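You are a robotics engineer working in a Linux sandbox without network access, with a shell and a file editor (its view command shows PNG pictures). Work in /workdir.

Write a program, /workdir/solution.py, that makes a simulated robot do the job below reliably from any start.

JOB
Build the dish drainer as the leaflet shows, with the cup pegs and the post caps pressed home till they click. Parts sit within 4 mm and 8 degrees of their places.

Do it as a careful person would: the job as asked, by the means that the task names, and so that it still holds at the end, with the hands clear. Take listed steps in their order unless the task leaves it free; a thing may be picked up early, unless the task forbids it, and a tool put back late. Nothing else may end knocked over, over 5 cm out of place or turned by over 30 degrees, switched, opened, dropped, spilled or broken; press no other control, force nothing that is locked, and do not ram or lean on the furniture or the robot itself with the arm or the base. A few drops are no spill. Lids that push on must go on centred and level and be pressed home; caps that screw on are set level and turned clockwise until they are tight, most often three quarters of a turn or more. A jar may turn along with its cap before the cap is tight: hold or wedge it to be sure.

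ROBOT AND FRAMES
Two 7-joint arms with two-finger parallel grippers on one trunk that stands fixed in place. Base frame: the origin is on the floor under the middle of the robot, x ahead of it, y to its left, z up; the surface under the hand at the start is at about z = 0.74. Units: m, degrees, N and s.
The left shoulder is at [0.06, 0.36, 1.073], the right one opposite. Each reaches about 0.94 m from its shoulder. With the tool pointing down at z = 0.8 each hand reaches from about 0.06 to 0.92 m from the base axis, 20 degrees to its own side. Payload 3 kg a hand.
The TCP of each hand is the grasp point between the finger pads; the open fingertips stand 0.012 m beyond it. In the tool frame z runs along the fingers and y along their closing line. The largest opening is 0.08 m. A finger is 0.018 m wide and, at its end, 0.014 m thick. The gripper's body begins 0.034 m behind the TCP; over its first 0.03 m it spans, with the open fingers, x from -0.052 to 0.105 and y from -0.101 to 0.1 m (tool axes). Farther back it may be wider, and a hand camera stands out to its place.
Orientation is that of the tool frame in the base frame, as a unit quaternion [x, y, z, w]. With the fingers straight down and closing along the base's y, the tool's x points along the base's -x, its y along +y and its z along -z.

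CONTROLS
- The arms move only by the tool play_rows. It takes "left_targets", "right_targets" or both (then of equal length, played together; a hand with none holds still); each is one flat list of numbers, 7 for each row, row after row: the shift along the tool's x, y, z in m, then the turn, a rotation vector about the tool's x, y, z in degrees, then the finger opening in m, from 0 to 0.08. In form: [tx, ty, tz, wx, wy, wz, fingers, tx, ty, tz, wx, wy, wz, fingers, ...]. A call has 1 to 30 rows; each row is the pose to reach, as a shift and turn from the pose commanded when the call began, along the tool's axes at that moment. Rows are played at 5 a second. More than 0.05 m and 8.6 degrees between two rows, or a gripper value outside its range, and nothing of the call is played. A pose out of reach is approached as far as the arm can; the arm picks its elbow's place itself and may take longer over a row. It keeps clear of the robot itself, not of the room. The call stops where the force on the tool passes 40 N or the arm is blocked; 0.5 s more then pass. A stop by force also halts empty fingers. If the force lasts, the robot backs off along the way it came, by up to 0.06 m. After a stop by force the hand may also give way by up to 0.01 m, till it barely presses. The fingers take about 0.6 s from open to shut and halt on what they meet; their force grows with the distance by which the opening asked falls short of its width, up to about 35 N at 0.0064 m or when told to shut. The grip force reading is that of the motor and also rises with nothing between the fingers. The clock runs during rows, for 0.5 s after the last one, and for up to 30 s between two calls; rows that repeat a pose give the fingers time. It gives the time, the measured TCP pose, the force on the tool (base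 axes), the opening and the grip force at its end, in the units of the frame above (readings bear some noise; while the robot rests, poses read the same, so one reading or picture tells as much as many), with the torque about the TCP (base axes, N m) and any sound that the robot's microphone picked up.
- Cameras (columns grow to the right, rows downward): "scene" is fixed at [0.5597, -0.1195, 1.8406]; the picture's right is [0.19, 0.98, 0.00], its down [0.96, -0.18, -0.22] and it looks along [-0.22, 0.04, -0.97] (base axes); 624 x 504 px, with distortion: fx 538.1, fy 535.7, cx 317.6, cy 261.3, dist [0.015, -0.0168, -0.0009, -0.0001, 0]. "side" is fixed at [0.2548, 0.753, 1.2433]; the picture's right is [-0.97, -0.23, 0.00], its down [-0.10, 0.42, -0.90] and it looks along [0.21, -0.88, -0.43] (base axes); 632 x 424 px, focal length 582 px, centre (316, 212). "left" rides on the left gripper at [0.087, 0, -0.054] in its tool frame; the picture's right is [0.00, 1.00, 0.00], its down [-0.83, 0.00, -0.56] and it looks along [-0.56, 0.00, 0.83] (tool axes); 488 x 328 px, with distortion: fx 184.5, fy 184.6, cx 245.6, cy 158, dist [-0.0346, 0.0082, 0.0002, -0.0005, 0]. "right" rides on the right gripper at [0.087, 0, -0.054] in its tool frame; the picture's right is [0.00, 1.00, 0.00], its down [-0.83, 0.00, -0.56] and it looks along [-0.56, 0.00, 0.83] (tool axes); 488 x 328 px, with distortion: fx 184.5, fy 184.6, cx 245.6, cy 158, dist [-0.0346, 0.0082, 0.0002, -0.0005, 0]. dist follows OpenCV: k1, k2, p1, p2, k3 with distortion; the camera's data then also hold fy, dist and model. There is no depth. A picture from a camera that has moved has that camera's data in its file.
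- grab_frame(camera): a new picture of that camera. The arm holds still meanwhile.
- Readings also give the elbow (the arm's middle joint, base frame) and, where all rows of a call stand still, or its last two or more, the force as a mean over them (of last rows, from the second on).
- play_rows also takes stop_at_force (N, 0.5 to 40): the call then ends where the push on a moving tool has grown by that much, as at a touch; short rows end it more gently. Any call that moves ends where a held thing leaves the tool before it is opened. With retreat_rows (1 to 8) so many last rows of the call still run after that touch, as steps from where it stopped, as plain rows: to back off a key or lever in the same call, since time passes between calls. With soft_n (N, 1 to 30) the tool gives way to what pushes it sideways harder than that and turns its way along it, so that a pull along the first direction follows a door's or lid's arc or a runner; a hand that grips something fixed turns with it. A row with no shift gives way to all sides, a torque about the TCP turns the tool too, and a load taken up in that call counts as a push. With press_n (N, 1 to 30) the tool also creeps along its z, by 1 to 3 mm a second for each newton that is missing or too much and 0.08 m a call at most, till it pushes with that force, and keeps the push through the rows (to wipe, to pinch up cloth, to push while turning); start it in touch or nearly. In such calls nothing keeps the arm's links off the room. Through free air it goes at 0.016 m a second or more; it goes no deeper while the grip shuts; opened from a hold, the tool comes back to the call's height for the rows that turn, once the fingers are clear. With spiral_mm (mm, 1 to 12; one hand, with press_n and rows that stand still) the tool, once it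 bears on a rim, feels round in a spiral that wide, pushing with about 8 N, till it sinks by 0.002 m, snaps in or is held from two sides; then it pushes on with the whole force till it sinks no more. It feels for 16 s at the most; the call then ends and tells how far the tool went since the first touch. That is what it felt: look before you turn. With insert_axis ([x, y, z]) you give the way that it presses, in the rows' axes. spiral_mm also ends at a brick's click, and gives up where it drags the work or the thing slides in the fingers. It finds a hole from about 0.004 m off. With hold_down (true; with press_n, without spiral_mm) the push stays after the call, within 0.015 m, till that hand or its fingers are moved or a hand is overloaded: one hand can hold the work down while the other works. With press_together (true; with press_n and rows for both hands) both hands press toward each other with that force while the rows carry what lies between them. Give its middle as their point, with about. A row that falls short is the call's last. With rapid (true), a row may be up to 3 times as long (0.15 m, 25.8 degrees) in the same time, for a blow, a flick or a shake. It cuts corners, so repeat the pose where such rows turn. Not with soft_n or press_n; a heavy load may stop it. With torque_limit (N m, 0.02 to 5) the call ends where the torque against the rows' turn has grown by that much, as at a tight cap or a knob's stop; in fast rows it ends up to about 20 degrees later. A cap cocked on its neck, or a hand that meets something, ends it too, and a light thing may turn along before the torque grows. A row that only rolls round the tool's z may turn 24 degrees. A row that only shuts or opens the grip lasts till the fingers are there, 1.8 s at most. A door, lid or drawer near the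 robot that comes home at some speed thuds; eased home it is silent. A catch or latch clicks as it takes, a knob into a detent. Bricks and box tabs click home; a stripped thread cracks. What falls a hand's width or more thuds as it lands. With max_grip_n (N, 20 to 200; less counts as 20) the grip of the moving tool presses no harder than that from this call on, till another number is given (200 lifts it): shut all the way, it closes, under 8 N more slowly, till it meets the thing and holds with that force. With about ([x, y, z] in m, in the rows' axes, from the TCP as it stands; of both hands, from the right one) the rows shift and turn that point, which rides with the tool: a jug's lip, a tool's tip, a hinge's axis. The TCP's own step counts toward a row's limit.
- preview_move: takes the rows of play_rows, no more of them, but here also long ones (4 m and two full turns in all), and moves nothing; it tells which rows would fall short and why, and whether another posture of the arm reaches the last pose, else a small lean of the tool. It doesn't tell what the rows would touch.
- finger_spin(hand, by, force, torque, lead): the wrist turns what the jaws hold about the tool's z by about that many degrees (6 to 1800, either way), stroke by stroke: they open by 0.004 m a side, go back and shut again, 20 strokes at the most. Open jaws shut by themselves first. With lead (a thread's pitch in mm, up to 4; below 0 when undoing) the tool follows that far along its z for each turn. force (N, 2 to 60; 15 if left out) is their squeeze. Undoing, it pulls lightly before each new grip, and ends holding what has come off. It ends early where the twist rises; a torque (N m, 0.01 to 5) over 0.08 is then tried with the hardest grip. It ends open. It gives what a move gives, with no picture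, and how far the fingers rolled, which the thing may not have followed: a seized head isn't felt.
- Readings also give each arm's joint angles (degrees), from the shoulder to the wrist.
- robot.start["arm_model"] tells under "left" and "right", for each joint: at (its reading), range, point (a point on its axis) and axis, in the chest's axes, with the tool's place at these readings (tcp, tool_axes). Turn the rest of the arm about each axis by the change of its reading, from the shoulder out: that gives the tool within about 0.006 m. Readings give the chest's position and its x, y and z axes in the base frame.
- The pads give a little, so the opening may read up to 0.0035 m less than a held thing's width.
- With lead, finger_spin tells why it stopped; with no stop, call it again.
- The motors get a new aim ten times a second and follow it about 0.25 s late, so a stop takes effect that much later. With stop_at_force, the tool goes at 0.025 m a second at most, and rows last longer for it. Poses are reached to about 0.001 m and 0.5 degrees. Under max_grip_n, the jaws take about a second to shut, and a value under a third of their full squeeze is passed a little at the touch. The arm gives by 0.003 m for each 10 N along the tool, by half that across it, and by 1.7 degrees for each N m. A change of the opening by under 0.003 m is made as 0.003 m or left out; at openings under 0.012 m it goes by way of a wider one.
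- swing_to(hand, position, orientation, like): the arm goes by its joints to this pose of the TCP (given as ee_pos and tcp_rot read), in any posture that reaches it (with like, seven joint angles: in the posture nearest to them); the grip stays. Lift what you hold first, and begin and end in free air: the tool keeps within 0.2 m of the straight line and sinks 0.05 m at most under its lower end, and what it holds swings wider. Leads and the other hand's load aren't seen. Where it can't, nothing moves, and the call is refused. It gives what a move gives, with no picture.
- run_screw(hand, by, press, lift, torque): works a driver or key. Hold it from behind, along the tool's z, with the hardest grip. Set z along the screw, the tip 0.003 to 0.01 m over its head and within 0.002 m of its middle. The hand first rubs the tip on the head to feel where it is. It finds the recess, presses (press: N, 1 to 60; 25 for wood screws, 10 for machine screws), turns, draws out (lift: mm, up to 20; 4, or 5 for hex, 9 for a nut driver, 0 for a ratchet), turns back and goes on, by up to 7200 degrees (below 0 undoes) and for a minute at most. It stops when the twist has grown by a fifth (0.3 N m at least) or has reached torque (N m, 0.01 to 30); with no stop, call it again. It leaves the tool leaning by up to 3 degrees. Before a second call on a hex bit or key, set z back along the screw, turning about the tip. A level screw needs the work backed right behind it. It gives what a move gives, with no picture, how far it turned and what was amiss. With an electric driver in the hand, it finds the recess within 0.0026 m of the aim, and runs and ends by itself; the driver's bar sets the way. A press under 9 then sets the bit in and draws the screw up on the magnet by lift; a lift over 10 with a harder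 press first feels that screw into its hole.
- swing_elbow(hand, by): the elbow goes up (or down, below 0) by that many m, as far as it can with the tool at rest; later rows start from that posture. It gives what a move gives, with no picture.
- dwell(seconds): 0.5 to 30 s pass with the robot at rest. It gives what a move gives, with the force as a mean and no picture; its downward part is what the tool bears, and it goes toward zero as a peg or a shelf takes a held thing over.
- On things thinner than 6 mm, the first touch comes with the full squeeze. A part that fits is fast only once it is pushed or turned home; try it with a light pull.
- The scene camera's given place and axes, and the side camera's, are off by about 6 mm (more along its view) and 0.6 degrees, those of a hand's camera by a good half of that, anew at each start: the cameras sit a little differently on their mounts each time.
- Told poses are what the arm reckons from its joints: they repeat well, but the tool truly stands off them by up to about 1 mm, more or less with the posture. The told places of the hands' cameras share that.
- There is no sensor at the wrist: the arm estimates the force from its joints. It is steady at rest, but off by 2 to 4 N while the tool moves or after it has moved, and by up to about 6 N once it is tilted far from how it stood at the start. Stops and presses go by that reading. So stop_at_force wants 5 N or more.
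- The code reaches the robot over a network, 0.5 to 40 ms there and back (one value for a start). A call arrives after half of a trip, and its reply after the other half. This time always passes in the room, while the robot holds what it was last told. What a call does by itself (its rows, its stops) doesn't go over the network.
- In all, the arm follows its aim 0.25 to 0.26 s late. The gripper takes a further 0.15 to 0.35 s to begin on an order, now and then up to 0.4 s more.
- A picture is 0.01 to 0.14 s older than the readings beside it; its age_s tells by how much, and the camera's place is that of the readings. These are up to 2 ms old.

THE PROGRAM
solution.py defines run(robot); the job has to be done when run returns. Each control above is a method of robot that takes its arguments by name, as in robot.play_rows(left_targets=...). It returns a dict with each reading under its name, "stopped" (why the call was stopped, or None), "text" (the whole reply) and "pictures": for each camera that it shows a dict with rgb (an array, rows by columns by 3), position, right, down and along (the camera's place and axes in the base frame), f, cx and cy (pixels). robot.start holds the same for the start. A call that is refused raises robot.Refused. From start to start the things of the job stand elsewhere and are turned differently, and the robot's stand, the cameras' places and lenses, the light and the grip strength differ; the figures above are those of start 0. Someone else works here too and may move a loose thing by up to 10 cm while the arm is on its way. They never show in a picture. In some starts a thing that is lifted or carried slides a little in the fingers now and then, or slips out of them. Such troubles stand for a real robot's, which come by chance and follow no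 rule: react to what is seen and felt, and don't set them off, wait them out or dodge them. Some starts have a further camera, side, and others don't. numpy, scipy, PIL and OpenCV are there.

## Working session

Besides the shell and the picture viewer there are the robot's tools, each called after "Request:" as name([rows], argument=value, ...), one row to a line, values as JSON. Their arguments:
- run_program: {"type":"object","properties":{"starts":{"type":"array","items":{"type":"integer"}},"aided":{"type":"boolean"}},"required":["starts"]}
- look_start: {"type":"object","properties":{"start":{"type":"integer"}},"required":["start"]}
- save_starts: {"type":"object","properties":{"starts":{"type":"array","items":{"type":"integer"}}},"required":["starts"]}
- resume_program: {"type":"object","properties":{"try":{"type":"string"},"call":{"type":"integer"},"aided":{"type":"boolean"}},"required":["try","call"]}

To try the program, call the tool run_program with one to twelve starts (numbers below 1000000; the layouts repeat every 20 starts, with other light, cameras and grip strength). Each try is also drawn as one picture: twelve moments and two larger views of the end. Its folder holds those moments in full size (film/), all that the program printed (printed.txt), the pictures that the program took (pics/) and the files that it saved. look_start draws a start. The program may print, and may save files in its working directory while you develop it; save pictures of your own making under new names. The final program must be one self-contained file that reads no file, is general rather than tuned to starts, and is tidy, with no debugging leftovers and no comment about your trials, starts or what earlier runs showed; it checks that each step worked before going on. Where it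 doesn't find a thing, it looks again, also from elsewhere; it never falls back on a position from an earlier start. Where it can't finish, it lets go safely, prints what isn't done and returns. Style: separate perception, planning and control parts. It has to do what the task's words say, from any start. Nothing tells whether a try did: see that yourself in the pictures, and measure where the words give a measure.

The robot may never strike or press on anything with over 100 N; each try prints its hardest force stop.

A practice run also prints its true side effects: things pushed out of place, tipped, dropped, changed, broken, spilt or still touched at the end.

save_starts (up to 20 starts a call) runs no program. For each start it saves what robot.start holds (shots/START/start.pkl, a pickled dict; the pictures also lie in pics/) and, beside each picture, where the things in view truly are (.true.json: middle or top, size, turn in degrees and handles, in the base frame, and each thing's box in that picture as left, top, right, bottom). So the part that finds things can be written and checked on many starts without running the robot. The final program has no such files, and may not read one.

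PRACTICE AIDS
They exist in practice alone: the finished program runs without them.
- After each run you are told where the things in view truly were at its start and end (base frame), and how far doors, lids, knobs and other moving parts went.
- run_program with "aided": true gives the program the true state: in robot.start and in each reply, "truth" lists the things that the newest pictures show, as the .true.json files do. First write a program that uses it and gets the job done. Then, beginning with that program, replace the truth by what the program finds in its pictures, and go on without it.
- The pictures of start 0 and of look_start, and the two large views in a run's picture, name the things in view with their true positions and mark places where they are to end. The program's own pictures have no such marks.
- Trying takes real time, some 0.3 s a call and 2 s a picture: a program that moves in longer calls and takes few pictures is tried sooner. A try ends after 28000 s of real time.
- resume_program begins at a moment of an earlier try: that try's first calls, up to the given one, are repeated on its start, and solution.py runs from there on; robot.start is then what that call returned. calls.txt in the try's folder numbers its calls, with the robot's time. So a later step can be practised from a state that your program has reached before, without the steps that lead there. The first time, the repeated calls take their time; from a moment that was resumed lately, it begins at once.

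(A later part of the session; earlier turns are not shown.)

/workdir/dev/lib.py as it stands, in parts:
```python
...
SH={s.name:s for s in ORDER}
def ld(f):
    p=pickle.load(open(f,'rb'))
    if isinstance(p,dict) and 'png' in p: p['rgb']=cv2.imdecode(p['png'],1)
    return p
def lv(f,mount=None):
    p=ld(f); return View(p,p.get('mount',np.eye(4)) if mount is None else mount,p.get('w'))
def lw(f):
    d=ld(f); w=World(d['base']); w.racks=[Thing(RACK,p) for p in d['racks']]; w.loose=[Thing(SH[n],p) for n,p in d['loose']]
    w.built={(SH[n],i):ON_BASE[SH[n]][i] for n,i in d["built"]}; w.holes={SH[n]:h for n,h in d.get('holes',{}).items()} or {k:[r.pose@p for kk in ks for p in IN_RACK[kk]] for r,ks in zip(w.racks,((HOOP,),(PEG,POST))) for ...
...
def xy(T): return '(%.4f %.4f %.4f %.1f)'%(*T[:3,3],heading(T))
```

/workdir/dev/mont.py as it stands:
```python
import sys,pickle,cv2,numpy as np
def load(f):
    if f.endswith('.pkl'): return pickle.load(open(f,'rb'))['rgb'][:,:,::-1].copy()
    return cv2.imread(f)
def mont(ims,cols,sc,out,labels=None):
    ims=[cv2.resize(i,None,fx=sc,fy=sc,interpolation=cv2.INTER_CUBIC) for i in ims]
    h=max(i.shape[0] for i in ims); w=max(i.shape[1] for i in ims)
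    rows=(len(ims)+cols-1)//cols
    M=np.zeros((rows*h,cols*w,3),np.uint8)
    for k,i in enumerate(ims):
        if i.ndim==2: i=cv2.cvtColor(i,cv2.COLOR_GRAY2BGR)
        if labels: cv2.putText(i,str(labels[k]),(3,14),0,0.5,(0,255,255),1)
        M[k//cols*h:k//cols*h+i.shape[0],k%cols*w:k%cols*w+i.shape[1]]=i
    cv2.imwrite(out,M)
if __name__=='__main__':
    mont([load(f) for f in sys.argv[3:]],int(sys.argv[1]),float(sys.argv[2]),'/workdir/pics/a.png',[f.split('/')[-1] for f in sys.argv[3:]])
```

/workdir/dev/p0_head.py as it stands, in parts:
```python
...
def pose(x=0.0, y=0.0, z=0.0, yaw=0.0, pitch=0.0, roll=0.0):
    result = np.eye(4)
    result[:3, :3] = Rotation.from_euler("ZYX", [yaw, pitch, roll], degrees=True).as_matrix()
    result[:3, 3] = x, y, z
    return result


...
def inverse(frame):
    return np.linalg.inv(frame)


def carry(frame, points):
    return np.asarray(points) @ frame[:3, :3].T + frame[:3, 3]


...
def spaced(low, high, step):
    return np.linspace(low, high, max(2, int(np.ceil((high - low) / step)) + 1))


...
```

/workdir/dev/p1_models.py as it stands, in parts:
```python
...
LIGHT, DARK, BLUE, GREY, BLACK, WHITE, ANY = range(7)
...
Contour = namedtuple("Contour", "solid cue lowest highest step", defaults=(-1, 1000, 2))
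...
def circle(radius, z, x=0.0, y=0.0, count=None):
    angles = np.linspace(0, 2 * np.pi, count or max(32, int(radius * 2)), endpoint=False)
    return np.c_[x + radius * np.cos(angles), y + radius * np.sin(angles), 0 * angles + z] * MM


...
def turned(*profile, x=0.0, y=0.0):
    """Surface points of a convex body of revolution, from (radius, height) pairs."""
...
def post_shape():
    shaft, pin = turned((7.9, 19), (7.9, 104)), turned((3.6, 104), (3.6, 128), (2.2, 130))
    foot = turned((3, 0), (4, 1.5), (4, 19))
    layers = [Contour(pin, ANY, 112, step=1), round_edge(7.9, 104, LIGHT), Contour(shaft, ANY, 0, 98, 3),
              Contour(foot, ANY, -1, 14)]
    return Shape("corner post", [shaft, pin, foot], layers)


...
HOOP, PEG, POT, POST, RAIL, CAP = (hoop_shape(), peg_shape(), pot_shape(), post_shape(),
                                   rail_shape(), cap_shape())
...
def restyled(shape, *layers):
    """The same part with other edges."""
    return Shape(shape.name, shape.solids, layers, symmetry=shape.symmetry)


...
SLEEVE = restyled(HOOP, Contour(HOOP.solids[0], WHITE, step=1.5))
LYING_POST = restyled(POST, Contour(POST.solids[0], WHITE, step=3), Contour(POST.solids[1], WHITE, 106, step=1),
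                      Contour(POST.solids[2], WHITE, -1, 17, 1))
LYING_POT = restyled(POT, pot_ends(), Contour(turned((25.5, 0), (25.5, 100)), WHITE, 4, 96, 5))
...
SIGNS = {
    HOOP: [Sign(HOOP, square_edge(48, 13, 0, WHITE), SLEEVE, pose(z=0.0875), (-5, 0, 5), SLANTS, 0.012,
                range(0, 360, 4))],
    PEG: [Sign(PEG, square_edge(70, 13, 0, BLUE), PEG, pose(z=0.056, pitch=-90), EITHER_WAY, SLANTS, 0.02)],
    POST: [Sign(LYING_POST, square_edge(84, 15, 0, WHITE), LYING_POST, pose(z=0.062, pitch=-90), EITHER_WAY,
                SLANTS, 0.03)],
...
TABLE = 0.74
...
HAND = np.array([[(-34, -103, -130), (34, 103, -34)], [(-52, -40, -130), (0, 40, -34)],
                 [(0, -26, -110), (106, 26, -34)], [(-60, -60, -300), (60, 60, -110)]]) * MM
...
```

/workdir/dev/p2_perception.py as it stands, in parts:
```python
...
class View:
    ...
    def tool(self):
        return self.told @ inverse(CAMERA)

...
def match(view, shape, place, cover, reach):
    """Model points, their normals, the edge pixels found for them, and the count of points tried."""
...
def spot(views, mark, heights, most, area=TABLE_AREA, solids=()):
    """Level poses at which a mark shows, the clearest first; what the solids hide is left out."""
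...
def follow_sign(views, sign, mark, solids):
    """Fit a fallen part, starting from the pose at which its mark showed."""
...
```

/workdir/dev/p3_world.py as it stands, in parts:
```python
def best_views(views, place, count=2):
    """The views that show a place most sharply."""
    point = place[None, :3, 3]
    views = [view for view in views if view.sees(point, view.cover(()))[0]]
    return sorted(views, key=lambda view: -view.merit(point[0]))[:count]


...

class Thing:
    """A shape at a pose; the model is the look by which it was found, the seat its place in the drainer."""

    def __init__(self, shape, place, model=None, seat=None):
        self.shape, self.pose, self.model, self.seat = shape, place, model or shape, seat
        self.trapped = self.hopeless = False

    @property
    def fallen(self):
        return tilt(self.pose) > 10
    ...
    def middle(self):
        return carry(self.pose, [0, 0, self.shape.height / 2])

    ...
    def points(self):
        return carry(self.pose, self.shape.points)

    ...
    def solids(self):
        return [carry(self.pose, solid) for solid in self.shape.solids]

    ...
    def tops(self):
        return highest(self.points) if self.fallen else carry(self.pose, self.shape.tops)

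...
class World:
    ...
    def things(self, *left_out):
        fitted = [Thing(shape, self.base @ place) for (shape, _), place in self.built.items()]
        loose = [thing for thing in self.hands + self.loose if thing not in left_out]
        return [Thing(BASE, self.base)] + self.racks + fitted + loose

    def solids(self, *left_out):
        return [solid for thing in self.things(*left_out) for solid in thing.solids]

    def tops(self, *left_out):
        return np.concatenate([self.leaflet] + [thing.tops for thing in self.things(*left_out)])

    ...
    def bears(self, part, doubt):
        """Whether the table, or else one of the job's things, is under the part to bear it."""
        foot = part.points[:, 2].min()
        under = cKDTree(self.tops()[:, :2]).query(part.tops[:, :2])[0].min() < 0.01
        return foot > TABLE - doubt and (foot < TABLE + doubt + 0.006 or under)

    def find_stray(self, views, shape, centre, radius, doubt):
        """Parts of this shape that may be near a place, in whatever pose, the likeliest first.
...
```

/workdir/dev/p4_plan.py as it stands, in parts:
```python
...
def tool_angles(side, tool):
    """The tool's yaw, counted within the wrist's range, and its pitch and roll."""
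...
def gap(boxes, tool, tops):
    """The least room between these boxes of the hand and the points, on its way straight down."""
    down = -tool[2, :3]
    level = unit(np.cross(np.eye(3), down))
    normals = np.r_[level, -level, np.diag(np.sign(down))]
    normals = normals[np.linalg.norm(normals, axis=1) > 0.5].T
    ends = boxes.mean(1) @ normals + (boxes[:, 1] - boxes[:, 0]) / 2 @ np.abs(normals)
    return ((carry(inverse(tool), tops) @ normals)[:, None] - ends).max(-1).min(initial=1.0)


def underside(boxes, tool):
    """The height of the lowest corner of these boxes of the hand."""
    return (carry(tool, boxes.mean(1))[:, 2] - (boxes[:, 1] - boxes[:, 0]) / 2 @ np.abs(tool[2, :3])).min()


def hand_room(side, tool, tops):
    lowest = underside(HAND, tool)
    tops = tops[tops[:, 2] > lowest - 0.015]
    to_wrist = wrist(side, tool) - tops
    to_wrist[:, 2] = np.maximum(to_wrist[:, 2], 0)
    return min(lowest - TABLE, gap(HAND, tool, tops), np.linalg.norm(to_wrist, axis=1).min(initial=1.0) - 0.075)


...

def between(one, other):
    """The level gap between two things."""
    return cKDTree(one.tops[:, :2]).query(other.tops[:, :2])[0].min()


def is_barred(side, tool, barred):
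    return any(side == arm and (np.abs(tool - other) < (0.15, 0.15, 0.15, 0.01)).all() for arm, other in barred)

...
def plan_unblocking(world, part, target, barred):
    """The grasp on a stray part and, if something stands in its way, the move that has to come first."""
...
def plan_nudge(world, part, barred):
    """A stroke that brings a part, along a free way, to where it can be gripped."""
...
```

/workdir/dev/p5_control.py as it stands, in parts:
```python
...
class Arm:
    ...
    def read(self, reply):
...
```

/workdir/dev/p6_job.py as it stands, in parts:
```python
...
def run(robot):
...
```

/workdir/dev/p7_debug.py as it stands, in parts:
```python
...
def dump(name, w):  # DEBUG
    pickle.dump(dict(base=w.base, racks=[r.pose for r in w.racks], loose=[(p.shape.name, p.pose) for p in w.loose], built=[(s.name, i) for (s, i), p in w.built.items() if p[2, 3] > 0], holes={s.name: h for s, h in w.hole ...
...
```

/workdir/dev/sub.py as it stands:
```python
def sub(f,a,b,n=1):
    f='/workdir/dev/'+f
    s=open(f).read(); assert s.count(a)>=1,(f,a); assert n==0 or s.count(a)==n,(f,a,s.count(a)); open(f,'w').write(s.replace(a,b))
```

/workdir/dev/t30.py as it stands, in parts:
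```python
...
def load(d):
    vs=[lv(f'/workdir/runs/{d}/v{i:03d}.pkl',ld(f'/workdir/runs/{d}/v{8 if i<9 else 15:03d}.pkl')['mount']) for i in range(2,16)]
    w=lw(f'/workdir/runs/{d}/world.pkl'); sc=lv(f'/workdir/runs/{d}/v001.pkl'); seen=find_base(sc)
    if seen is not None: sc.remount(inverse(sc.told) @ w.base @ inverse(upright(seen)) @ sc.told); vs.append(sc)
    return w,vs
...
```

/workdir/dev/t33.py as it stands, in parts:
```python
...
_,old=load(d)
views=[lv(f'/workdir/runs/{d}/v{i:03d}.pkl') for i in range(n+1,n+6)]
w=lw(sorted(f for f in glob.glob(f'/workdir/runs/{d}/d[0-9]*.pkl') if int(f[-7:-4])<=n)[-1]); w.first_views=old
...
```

View /workdir/pics/a.png

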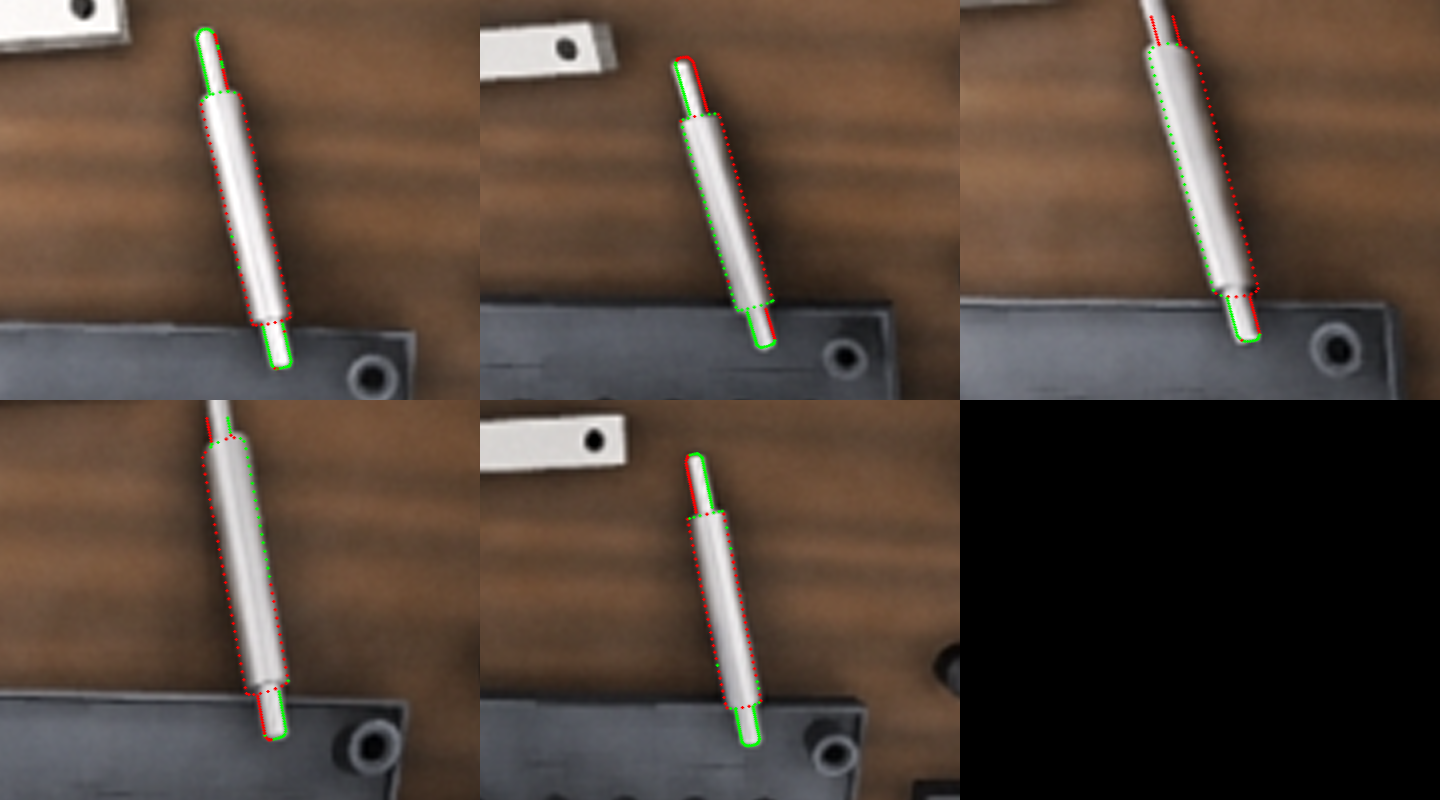

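```bash
cd /workdir/dev; cat > t34.py <<'E'
from lib import *
import re
cases=[]
for f in sorted(glob.glob('/workdir/runs/0[12][0-9]_start*/log.txt')):
    for l in open(f):
        m=re.match(r'(\d+)    stray corner post \[(\S+) (\S+) (\S+)\] (\d+) (\S+) (\d+) True',l)
        if m and 60<int(m[5])<120 and float(m[6])>=.5: cases.append((f.split('/')[-2],int(m[1]),np.array([float(m[k]) for k in (2,3,4)]),float(m[6])))
print(len(cases))
def mk(r,p): return restyled(POST, Contour(turned((r,19),(r,104)), WHITE, step=3), Contour(turned((p,104),(p,128),(2.2,130)), WHITE, 106, step=1), Contour(turned((3,0),(p+.4,1.5),(p+.4,19)), WHITE, -1, 17, 1))
ms=[mk(7.9,3.6),mk(7.2,3.4),mk(6.8,3.2),mk(6.3,3.0)]
sign=SIGNS[POST][0]; res=[]
for d,n,c,s in cases[::2]:
    try:
        views=[lv(f'/workdir/runs/{d}/v{i:03d}.pkl') for i in range(n-4,n+1)]
        ts=[t for i in range(n-4,n+1) for t in ld(f'/workdir/runs/{d}/v{i:03d}.pkl')['truth'] or [] if t['name']=='corner post' and np.linalg.norm(np.array(t['centre'])-c)<.02]
    except Exception as e: continue
    area=np.repeat(c[:2],2)+np.array([-1,1,-1,1])*.06
    marks=[m for m in spot(views,sign.mark,spaced(max(c[2]-.755,.005),c[2]-.725,.004),3,area,[]) if np.linalg.norm(m[:2,3]-c[:2])<.025]
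    if not marks: continue
    row=[]
    for m in ms:
        f=follow_sign(best_views(views,marks[0],4),sign._replace(model=m,core=m),marks[0],[])
        row.append((f.support,np.linalg.norm(Thing(POST,f.pose).middle-ts[0]['centre'])*1e3 if ts else np.nan))
    print(d,n,round(views[0].eye[2],2),' '.join('%.2f/%.1f'%r for r in row),flush=True); res.append(row)
print(np.nanmean(res,0))
E
timeout 560 python3 t34.py
```

```text
49
017_start6 115 1.07 0.74/nan 0.63/nan 0.64/nan 0.52/nan
017_start6 115 1.07 0.47/nan 0.57/nan 0.58/nan 0.54/nan
017_start6 120 1.08 0.56/nan 0.51/nan 0.39/nan 0.48/nan
017_start6 120 1.08 0.53/nan 0.51/nan 0.39/nan 0.49/nan
017_start6 120 1.08 0.54/nan 0.52/nan 0.39/nan 0.50/nan
017_start6 135 1.1 0.51/nan 0.53/nan 0.47/nan 0.51/nan
017_start6 135 1.1 0.51/nan 0.48/nan 0.50/nan 0.49/nan
023_start19 114 0.99 0.63/1.4 0.69/3.8 0.73/4.3 0.76/2.9
023_start19 129 1.12 0.61/0.8 0.75/1.6 0.84/2.2 0.85/2.9
024_start12 109 0.94 0.75/3.1 0.74/3.7 0.78/4.1 0.79/4.4
024_start12 143 1.16 0.68/3.1 0.77/2.6 0.82/2.4 0.91/2.8
024_start12 168 1.08 0.53/nan 0.47/nan 0.42/nan 0.45/nan
024_start12 187 1.16 0.66/2.9 0.74/3.7 0.81/4.4 0.86/5.0
024_start12 209 1.08 0.52/nan 0.49/nan 0.52/nan 0.55/nan
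024_start12 239 0.99 0.46/nan 0.48/nan 0.43/nan 0.39/nan
026_start7 122 1.07 0.78/2.5 0.88/3.0 0.89/3.3 0.89/3.6
026_start7 137 1.07 0.74/1.0 0.84/0.4 0.88/0.5 0.90/0.7
026_start7 163 1.07 0.62/0.9 0.70/2.0 0.75/2.3 0.76/2.5
026_start7 197 1.07 0.62/1.5 0.73/0.7 0.79/1.3 0.83/2.0
029_start0 187 1.07 0.70/1.6 0.80/1.8 0.87/1.9 0.87/2.1
029_start0 199 1.07 0.82/1.2 0.87/1.1 0.88/1.6 0.87/1.7
029_start0 211 1.07 0.70/1.7 0.70/1.5 0.80/1.8 0.82/1.8
029_start0 216 0.94 0.79/1.9 0.80/2.3 0.70/1.6 0.79/1.9
029_start0 265 1.07 0.50/2.1 0.67/2.3 0.71/3.0 0.80/3.7
029_start18 225 0.93 0.60/1.7 0.61/1.9 0.71/2.3 0.79/2.8
[[0.6235 1.8363]
 [0.6586 2.1796]
 [0.668  2.4779]
 [0.6961 2.717 ]]
```

```bash
cd /workdir/dev; python3 - <<'E'
from sub import sub
sub('p1_models.py','''LYING_POST = restyled(POST, Contour(POST.solids[0], WHITE, step=3), Contour(POST.solids[1], WHITE, 106, step=1),
                      Contour(POST.solids[2], WHITE, -1, 17, 1))''','''LYING_POST = restyled(POST, Contour(turned((7.1, 19), (7.1, 104)), WHITE, step=3),
                      Contour(turned((3.3, 104), (3.3, 128), (2.2, 130)), WHITE, 106, step=1),
                      Contour(turned((3, 0), (3.7, 1.5), (3.7, 19)), WHITE, -1, 17, 1))''')
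sub('p3_world.py','''        """Whether the table, or else one of the job's things, is under the part to bear it."""
        foot = part.points[:, 2].min()
        under = cKDTree(self.tops()[:, :2]).query(part.tops[:, :2])[0].min() < 0.01
        return foot > TABLE - doubt and (foot < TABLE + doubt + 0.006 or under)''','''        """Whether the table or one of the job's things bears the part, and it is no picture on the leaflet."""
        foot = part.points[:, 2].min()
        under = any(between(part, thing) < 0.01 for thing in self.things())
        printed = cKDTree(self.leaflet[:, :2]).query(part.middle[:2])[0] < 0.006
        return foot > TABLE - doubt and (foot < TABLE + doubt + 0.006 or under) and not printed''')
sub('p4_plan.py','''def between(one, other):
    """The level gap between two things."""
    return cKDTree(one.tops[:, :2]).query(other.tops[:, :2])[0].min()


''','')
sub('p3_world.py','''class Thing:
''','''def between(one, other):
    """The level gap between two things."""
    return cKDTree(one.tops[:, :2]).query(other.tops[:, :2])[0].min()


class Thing:
''')
E
cat > t35.py <<'E'
from lib import *
from t30 import load
def case(d,name,n,c):
    _,old=load(d); sh=SH[name]
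    views=[lv(f'/workdir/runs/{d}/v{i:03d}.pkl') for i in range(n-4,n+1)]
    w=lw(sorted(f for f in glob.glob(f'/workdir/runs/{d}/d[0-9]*.pkl') if int(f[-7:-4])<=n)[-1]); w.first_views=old
    p=w.find_stray(views,sh,np.array(c),.05,.006)[0]; w.loose.append(p); return w,p
if __name__=='__main__':
  for a in (('029_start18','corner post',225,(.74,.08,.75)),('029_start12','cup peg',74,(.51,-.16,.76)),('029_start17','post cap',261,(.58,-.01,.76))):
    w,p=case(*a); print(a,p.middle,p.pose[:3,2],xy(w.base),'rel',carry(inverse(w.base),p.middle),list((s.name,i) for s,i in w.built))
    pickle.dump((p.shape.name,p.pose),open('/tmp/%s.pkl'%a[0],'wb'))
    import matplotlib; matplotlib.use('Agg'); import matplotlib.pyplot as plt
    t=np.r_[w.tops(),w.clutter]; t=t[np.argsort(t[:,2])]
    plt.figure(figsize=(6,6)); plt.scatter(-t[:,1],t[:,0],c=t[:,2],s=6,vmax=.88); plt.scatter(-p.tops[:,1],p.tops[:,0],c='r',s=3); plt.axis('equal'); plt.xlim(-p.middle[1]-.2,-p.middle[1]+.2); plt.ylim(p.middle[0]-.2,p.middle[0]+.2); plt.savefig('/tmp/%s.png'%a[0],dpi=80)
  cv2.imwrite('/workdir/pics/a.png',np.hstack([cv2.imread('/tmp/029_start%d.png'%k) for k in (18,12,17)]))
E
python3 t35.py | grep -v stray
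```

```text
('029_start18', 'corner post', 225, (0.74, 0.08, 0.75)) [0.7437 0.0838 0.7489] [-0.0555 -0.9982 -0.0241] (0.6114 -0.0549 0.7412 0.6) rel [0.1337 0.1374 0.0077] [('plate hoop', 0), ('plate hoop', 1), ('plate hoop', 2), ('plate hoop', 3), ('cup peg', 0), ('cup peg', 1), ('cup peg', 2), ('cup peg', 3), ('cutlery pot', 0), ('cutlery pot', 1), ('corner post', 0), ('corner post', 1)]Traceback (most recent call last):
  File "/workdir/dev/t35.py", line 12, in <module>
    import matplotlib; matplotlib.use('Agg'); import matplotlib.pyplot as plt
    ^^^^^^^^^^^^^^^^^
ModuleNotFoundError: No module named 'matplotlib'
```

View /workdir/pics/a.png

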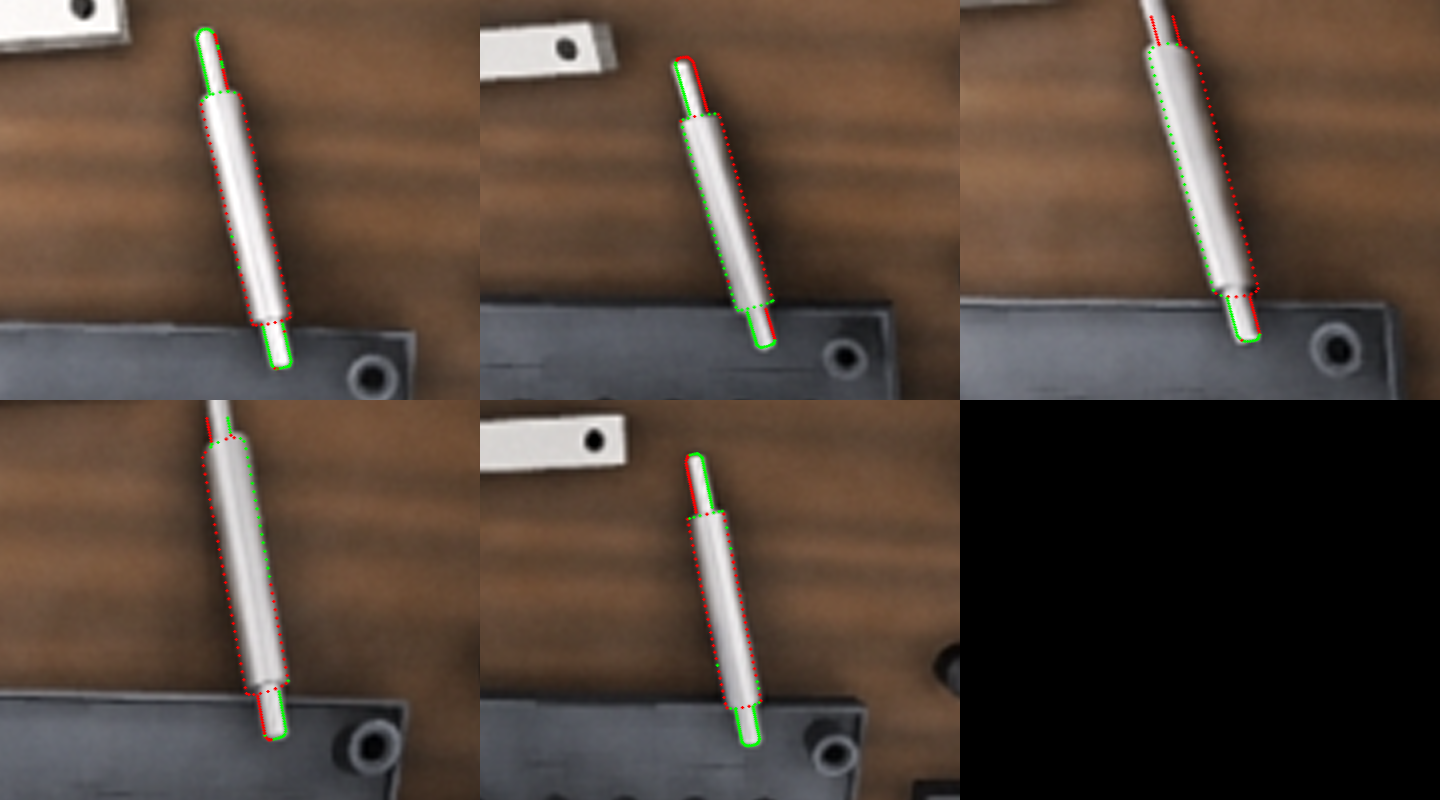

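```bash
cd /workdir/dev; cat >> lib.py <<'E'
def topmap(w,p,extra=(),half=.2,px=480):
    t=np.r_[w.tops(p),w.clutter]; t=t[np.argsort(t[:,2])]; im=np.full((px,px,3),255,np.uint8); s=px/2/half
    cm=cv2.applyColorMap(np.arange(256,dtype=np.uint8)[None],cv2.COLORMAP_VIRIDIS)[0]
    def at(q): return (int(px/2-(q[1]-p.middle[1])*s),int(px/2-(q[0]-p.middle[0])*s))
    for q in t: cv2.circle(im,at(q),2,tuple(map(int,cm[int(np.clip((q[2]-.74)/.14,0,1)*255)])),-1)
    for q in p.tops: cv2.circle(im,at(q),1,(0,0,255),-1)
    for pts in extra:
        for q in pts: cv2.circle(im,at(q),1,(255,0,255),-1)
    return im
E
python3 - <<'E'
s=open('t35.py').read()
s=s[:s.index("    import matplotlib")]+"    ims.append(topmap(w,p))\n  cv2.imwrite('/workdir/pics/a.png',np.hstack(ims))\n"
s=s.replace("  for a in","  ims=[]\n  for a in")
open('t35.py','w').write(s)
E
python3 t35.py | grep -v stray | cut -c1-200
```

```text
('029_start18', 'corner post', 225, (0.74, 0.08, 0.75)) [0.7437 0.0838 0.7489] [-0.0555 -0.9982 -0.0241] (0.6114 -0.0549 0.7412 0.6) rel [0.1337 0.1374 0.0077] [('plate hoop', 0), ('plate hoop', 1), (
('029_start12', 'cup peg', 74, (0.51, -0.16, 0.76)) [ 0.5142 -0.1647  0.7601] [ 0.8576 -0.5136 -0.0261] (0.5089 -0.1586 0.7418 -4.6) rel [ 0.0058 -0.0057  0.0183] [('plate hoop', 0), ('plate hoop', 1)
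('029_start17', 'post cap', 261, (0.58, -0.01, 0.76)) [ 0.5801 -0.0116  0.7597] [ 0.0009 -0.0148 -0.9999] (0.5083 -0.1614 0.7406 -3.4) rel [0.0628 0.1539 0.0191] [('plate hoop', 0), ('plate hoop', 1),
```

View /workdir/pics/a.png

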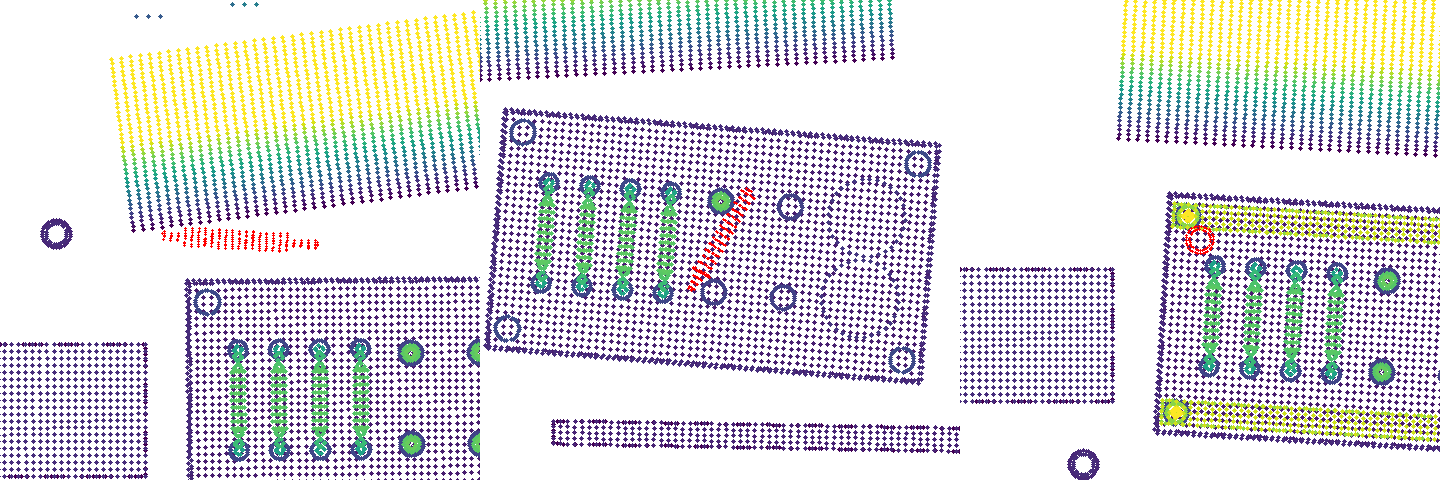

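```bash
cd /workdir/dev; cat > t36.py <<'E'
from lib import *
import cProfile,pstats
d=sys.argv[1]; n=int(sys.argv[2])
w=lw(sorted(f for f in glob.glob(f'/workdir/runs/{d}/d[0-9]*.pkl') if int(f[-7:-4])<=n)[-1])
name,ps=pickle.load(open(f'/tmp/{d}.pkl','rb')); p=Thing(SH[name],ps); w.loose.append(p)
def go():
    t=time.time(); g=plan_unblocking(w,p,None,[]); print(g[0] and g[0].cost,round(time.time()-t,1))
    t=time.time(); s=plan_nudge(w,p,[]); print(s and (round(s.cost,1),s.side,xy(s.start),tool_angles(s.side,s.start),s.shift,s.on_top),round(time.time()-t,1))
cProfile.run('go()','/tmp/prof'); pstats.Stats('/tmp/prof').sort_stats('cumtime').print_stats(16)
E
python3 t36.py 029_start18 225 | cut -c1-150 | grep -v '^$'
```

```text
None 8.2
None 170.4
Sat Dec 26 00:32:36 2026    /tmp/prof
         40697868 function calls in 178.576 seconds
   Ordered by: cumulative time
   List reduced from 156 to 16 due to restriction <16>
   ncalls  tottime  percall  cumtime  percall filename:lineno(function)
        1    0.000    0.000  178.576  178.576 {built-in method builtins.exec}
        1    0.000    0.000  178.576  178.576 <string>:1(<module>)
        1    0.000    0.000  178.576  178.576 /workdir/dev/t36.py:6(go)
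       19    1.037    0.055  178.528    9.396 <string>:1541(plan_rescue)
        1    0.001    0.001  170.390  170.390 <string>:1620(plan_nudge)
   115444   12.251    0.000  157.270    0.001 <string>:1258(hand_room)
   115490   37.691    0.000  128.903    0.001 <string>:1243(gap)
  1526110   80.772    0.000   80.772    0.000 {method 'reduce' of 'numpy.ufunc' objects}
   115490    0.201    0.000   70.679    0.001 {method 'max' of 'numpy.ndarray' objects}
       19    0.482    0.025   15.107    0.795 <string>:1517(grasps)
   495028    7.854    0.000   11.126    0.000 <string>:24(pose)
     8246    0.553    0.000    8.625    0.001 <string>:1447(way_to_lay)
        1    0.000    0.000    8.186    8.186 <string>:1579(plan_unblocking)
   652394    7.365    0.000    7.584    0.000 <string>:49(carry)
```

```bash
cd /workdir; for f in runs/0[012]*_start*/log.txt; do grep -H -E "SLIP" $f | sed 's#runs/##; s#/log.txt##' | cut -c1-120; done | tail -50
```

```text
017_start10:065 SLIP cup peg (0.5634 -0.1653 0.9688 169.2)
017_start3:032 SLIP plate hoop (0.5551 -0.2424 0.9694 179.7)
022_start13:064 SLIP side rail (0.2848 -0.0877 0.7851 89.8)
022_start13:078 SLIP side rail (0.2858 -0.0887 0.8538 89.8)
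022_start15:018 SLIP plate hoop (0.5161 -0.2828 0.9699 -105.8)
022_start6:063 SLIP cup peg (0.4499 -0.1291 0.9012 163.4)
022_start8:116 SLIP cutlery pot (0.4329 -0.2566 0.9233 -87.0)
022_start8:145 SLIP cutlery pot (0.4264 -0.2674 1.1073 -172.2)
023_start13:044 SLIP plate hoop (0.5173 -0.4432 0.8588 180.0)
023_start15:018 SLIP plate hoop (0.5144 -0.1987 1.0487 -68.9)
023_start15:032 SLIP plate hoop (0.4505 -0.3043 0.9500 159.7)
023_start19:104 SLIP corner post (0.5210 0.1072 1.0047 -120.5)
023_start19:198 SLIP post cap (0.3468 -0.0619 0.9706 -150.6)
023_start19:233 SLIP post cap (0.5107 -0.0064 1.0359 125.6)
023_start8:065 SLIP cup peg (0.6300 -0.1168 0.9548 160.0)
025_start5:028 SLIP plate hoop (0.5156 -0.3993 0.8607 179.7)
```

```bash
cd /workdir/dev; python3 - <<'E'
from sub import sub
sub('p4_plan.py','''    normals = normals[np.linalg.norm(normals, axis=1) > 0.5].T
    ends = boxes.mean(1) @ normals + (boxes[:, 1] - boxes[:, 0]) / 2 @ np.abs(normals)
    return ((carry(inverse(tool), tops) @ normals)[:, None] - ends).max(-1).min(initial=1.0)''','''    normals = normals[np.linalg.norm(normals, axis=1) > 0.5]
    ends = normals @ boxes.mean(1).T + np.abs(normals) @ (boxes[:, 1] - boxes[:, 0]).T / 2
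    distances = normals @ tool[:3, :3].T @ (tops - tool[:3, 3]).T
    return (distances[:, None] - ends[..., None]).max(0).min(initial=1.0)''')
sub('p4_plan.py','''    lowest = underside(HAND, tool)
    tops = tops[tops[:, 2] > lowest - 0.015]
''','''    lowest = underside(HAND, tool)
    if lowest < TABLE:
        return lowest - TABLE
    tops = tops[tops[:, 2] > lowest - 0.015]
''')
E
python3 t36.py 029_start18 225 | cut -c1-150 | grep -v '^$'
```

```text
None 2.2
None 42.4
Sat Dec 26 00:33:56 2026    /tmp/prof
         25533388 function calls in 44.617 seconds
   Ordered by: cumulative time
   List reduced from 156 to 16 due to restriction <16>
   ncalls  tottime  percall  cumtime  percall filename:lineno(function)
        1    0.000    0.000   44.617   44.617 {built-in method builtins.exec}
        1    0.000    0.000   44.617   44.617 <string>:1(<module>)
        1    0.000    0.000   44.617   44.617 /workdir/dev/t36.py:6(go)
       19    0.644    0.034   44.580    2.346 <string>:1544(plan_rescue)
        1    0.001    0.001   42.398   42.398 <string>:1623(plan_nudge)
   115444    4.760    0.000   25.800    0.000 <string>:1259(hand_room)
       19    0.491    0.026   15.196    0.800 <string>:1520(grasps)
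    47660    6.815    0.000   13.860    0.000 <string>:1243(gap)
   495028    6.293    0.000    8.989    0.000 <string>:24(pose)
     8246    0.560    0.000    8.644    0.001 <string>:1450(way_to_lay)
   983470    6.454    0.000    6.454    0.000 {method 'reduce' of 'numpy.ufunc' objects}
   263872    1.446    0.000    4.764    0.000 <string>:1254(underside)
   115444    0.553    0.000    4.129    0.000 <string>:1492(skewing)
   311532    0.169    0.000    2.395    0.000 {method 'mean' of 'numpy.ndarray' objects}
```

```bash
cd /workdir/dev; cat t28.py; ls ../runs/*/world.pkl | wc -l; cat t30.py; grep -n "index % 2\|index + \|ON_BASE" p*.py
```

```text
# sample resting poses of dropped rods/caps; which means give a grasp?
from lib import *
import lib
from scipy.spatial import ConvexHull
def rest(w,sh,c,th,rng):
    tops=around(w.tops(),pose(*c,0))
    if sh is CAP:
        P=pose(*c,0,th,0,[0,90,180][rng.integers(3)])@pose(z=-.009); p=Thing(sh,P)
        d=np.linalg.norm(tops[:,:2]-c,axis=1)<.013; zs=tops[d,2]
        z=max(zs.max(initial=TABLE),TABLE)
        if z>TABLE+.019 or (len(zs) and np.ptp(zs)>.003): return None
        return Thing(sh,shifted(P,z=z-p.points[:,2].min()))
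    r={PEG:.0065,POST:.0079,POT:.027}[sh]; L=sh.height; u=np.array([np.cos(np.radians(th)),np.sin(np.radians(th))])
    s=(tops[:,:2]-c)@u; t=(tops[:,:2]-c)@[-u[1],u[0]]; m=(abs(s)<L/2)&(abs(t)<r)
    h=tops[m,2]+np.sqrt(r*r-t[m]**2)
    if len(h) and tops[m,2].max()>TABLE+.035: return None
    S=np.r_[s[m],-L/2,L/2]; H=np.r_[h,TABLE+r,TABLE+r]
    sl=min(np.linspace(-.5,.5,101),key=lambda k:(H-k*S).max()); z=(H-sl*S).max()
    return Thing(sh,pose(*c,z,th,90-np.degrees(np.arctan(sl)))@pose(z=-L/2))
def cases(sh,N,seed):
    rng=np.random.default_rng(seed); fs=sorted(glob.glob('/workdir/runs/023*/world.pkl'))
    while N:
        f=fs[rng.integers(len(fs))]; w=lw(f).at_step(sh); k=rng.integers(len(ON_BASE[sh]))
        for i in range(k): w.built[sh,i]=ON_BASE[sh][i]
        ps=w.parts(sh); src=ps[k]; w.loose=[p for p in w.loose if p not in ps[:k+1]]
        if sh is CAP: w.loose=[p for p in w.loose if p.shape is CAP]
        tgt=w.slot(sh,k)
        if rng.random()<.4: c=tgt[:2,3]; where='slot'
        else:
            tr=track(plan_route(w,'right' if sh is POT else 'left',src.pose,tgt)); c=tr[rng.integers(len(tr))]; where='way'
        for _ in range(30):
            q=c+rng.normal(0,.035,2)
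            if not w.on_table(np.r_[q,0][None])[0] or cKDTree(w.clutter[:,:2]).query(q)[0]<.02: continue
            p=rest(w,sh,q,rng.uniform(0,360),rng)
            if p: w.loose.append(p); N-=1; yield f.split('/')[-2],k,where,w,p,tgt; break
if __name__=='__main__':
    sh=SH[sys.argv[1]]; n=0
    for name,k,where,w,p,tgt in cases(sh,int(sys.argv[2]),1):
        t=time.time(); g,mv=plan_unblocking(w,p,tgt,()); st=None
        if g is not None: n+=1; continue
        st=plan_nudge(w,p,())
        if st is None: g,mv=plan_unblocking(w.loosened(),p,tgt,())
        l=difference(w.base,pose(*p.middle))[:2]*1e3; ax=(inverse(w.base)@p.pose)[:3,2]
        print(name[4:],k,where,'at %4.0f %4.0f dir %3.0f'%(*l,np.degrees(np.arctan2(ax[1],ax[0]))%180),('nudge',np.round(st.shift[:2],3),st.on_top) if st else 'NONE' if g is None else 'cost %.1f skew %d handed %d %s'%(g.cost,g.skew,g.handed,[b.shape.name.split()[1]+('*' if b.seat else '') for b in g.blockers]),'%.0fs'%(time.time()-t),flush=True)
    print('plain',n)
43
from lib import *
from scipy.optimize import minimize
def load(d):
    vs=[lv(f'/workdir/runs/{d}/v{i:03d}.pkl',ld(f'/workdir/runs/{d}/v{8 if i<9 else 15:03d}.pkl')['mount']) for i in range(2,16)]
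    w=lw(f'/workdir/runs/{d}/world.pkl'); sc=lv(f'/workdir/runs/{d}/v001.pkl'); seen=find_base(sc)
    if seen is not None: sc.remount(inverse(sc.told) @ w.base @ inverse(upright(seen)) @ sc.told); vs.append(sc)
    return w,vs
def card(W,H,t):
    c=carry(pose(pitch=-t),[[0,-W/2,0],[0,W/2,0],[H,W/2,0],[H,-W/2,0]])
    return Shape('leaflet',[c],[polygon_edge(c,WHITE,.006)],None,360)
if __name__=='__main__':
  ims=[]
  for d in ('024_start14','024_start7','023_start15','024_start12'):
    w,vs=load(d); c=w.clutter; c=c[(c[:,1]<w.base[1,3]+.33)&(c[:,0]>w.base[0,3]+.1)]
    sc=vs[-1]; cov=[v.cover(()) for v in vs]
    best=None
    for t in (35,45,55):
      for W,H in ((.42,.297),(.38,.27),(.34,.26)):
        sh=card(W,H,t)
        g=scan([sc],cov[-1:],sh,[pose(c[:,0].mean()-.1,c[:,1].mean(),TABLE,y) for y in range(-20,21,2)],lattice(spaced(-.06,.06,.004),spaced(-.06,.06,.004),[0]))
        f=fit([sc],sh,g)
        if best is None or f.support>best[0]: best=(f.support,W,H,t,f.pose)
    print(d,best[:4],xy(best[4]))
    ims.append(draw(sc,[(card(*best[1:4]),best[4])],1))
  cv2.imwrite('/workdir/pics/a.png',np.vstack([np.hstack(ims[:2]),np.hstack(ims[2:])]))
p1_models.py:241:ON_BASE = {HOOP: places([0], (140, 106, 72, 38), 10), PEG: places((38, -38), (-4, -62), 10.7),
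p3_world.py:77:        place = ON_BASE[shape][index]
p3_world.py:78:        posts = {RAIL: (index, index + 2), CAP: (index,)}.get(shape, ())
p3_world.py:86:        return [index for index in range(len(ON_BASE[shape])) if (shape, index) not in self.built]
p3_world.py:134:        held = {(RAIL, index % 2) for shape, index in self.built if shape is CAP}
p3_world.py:135:        held |= {(POST, index + end) for shape, index in self.built if shape is RAIL for end in (0, 2)}
p3_world.py:145:        later.built = {(kind, index): place for kind in done for index, place in enumerate(ON_BASE[kind])}
p6_job.py:551:        counts = {shape: len(self.world.open_slots(shape) if self.world else ON_BASE[shape]) for shape in ORDER}
```

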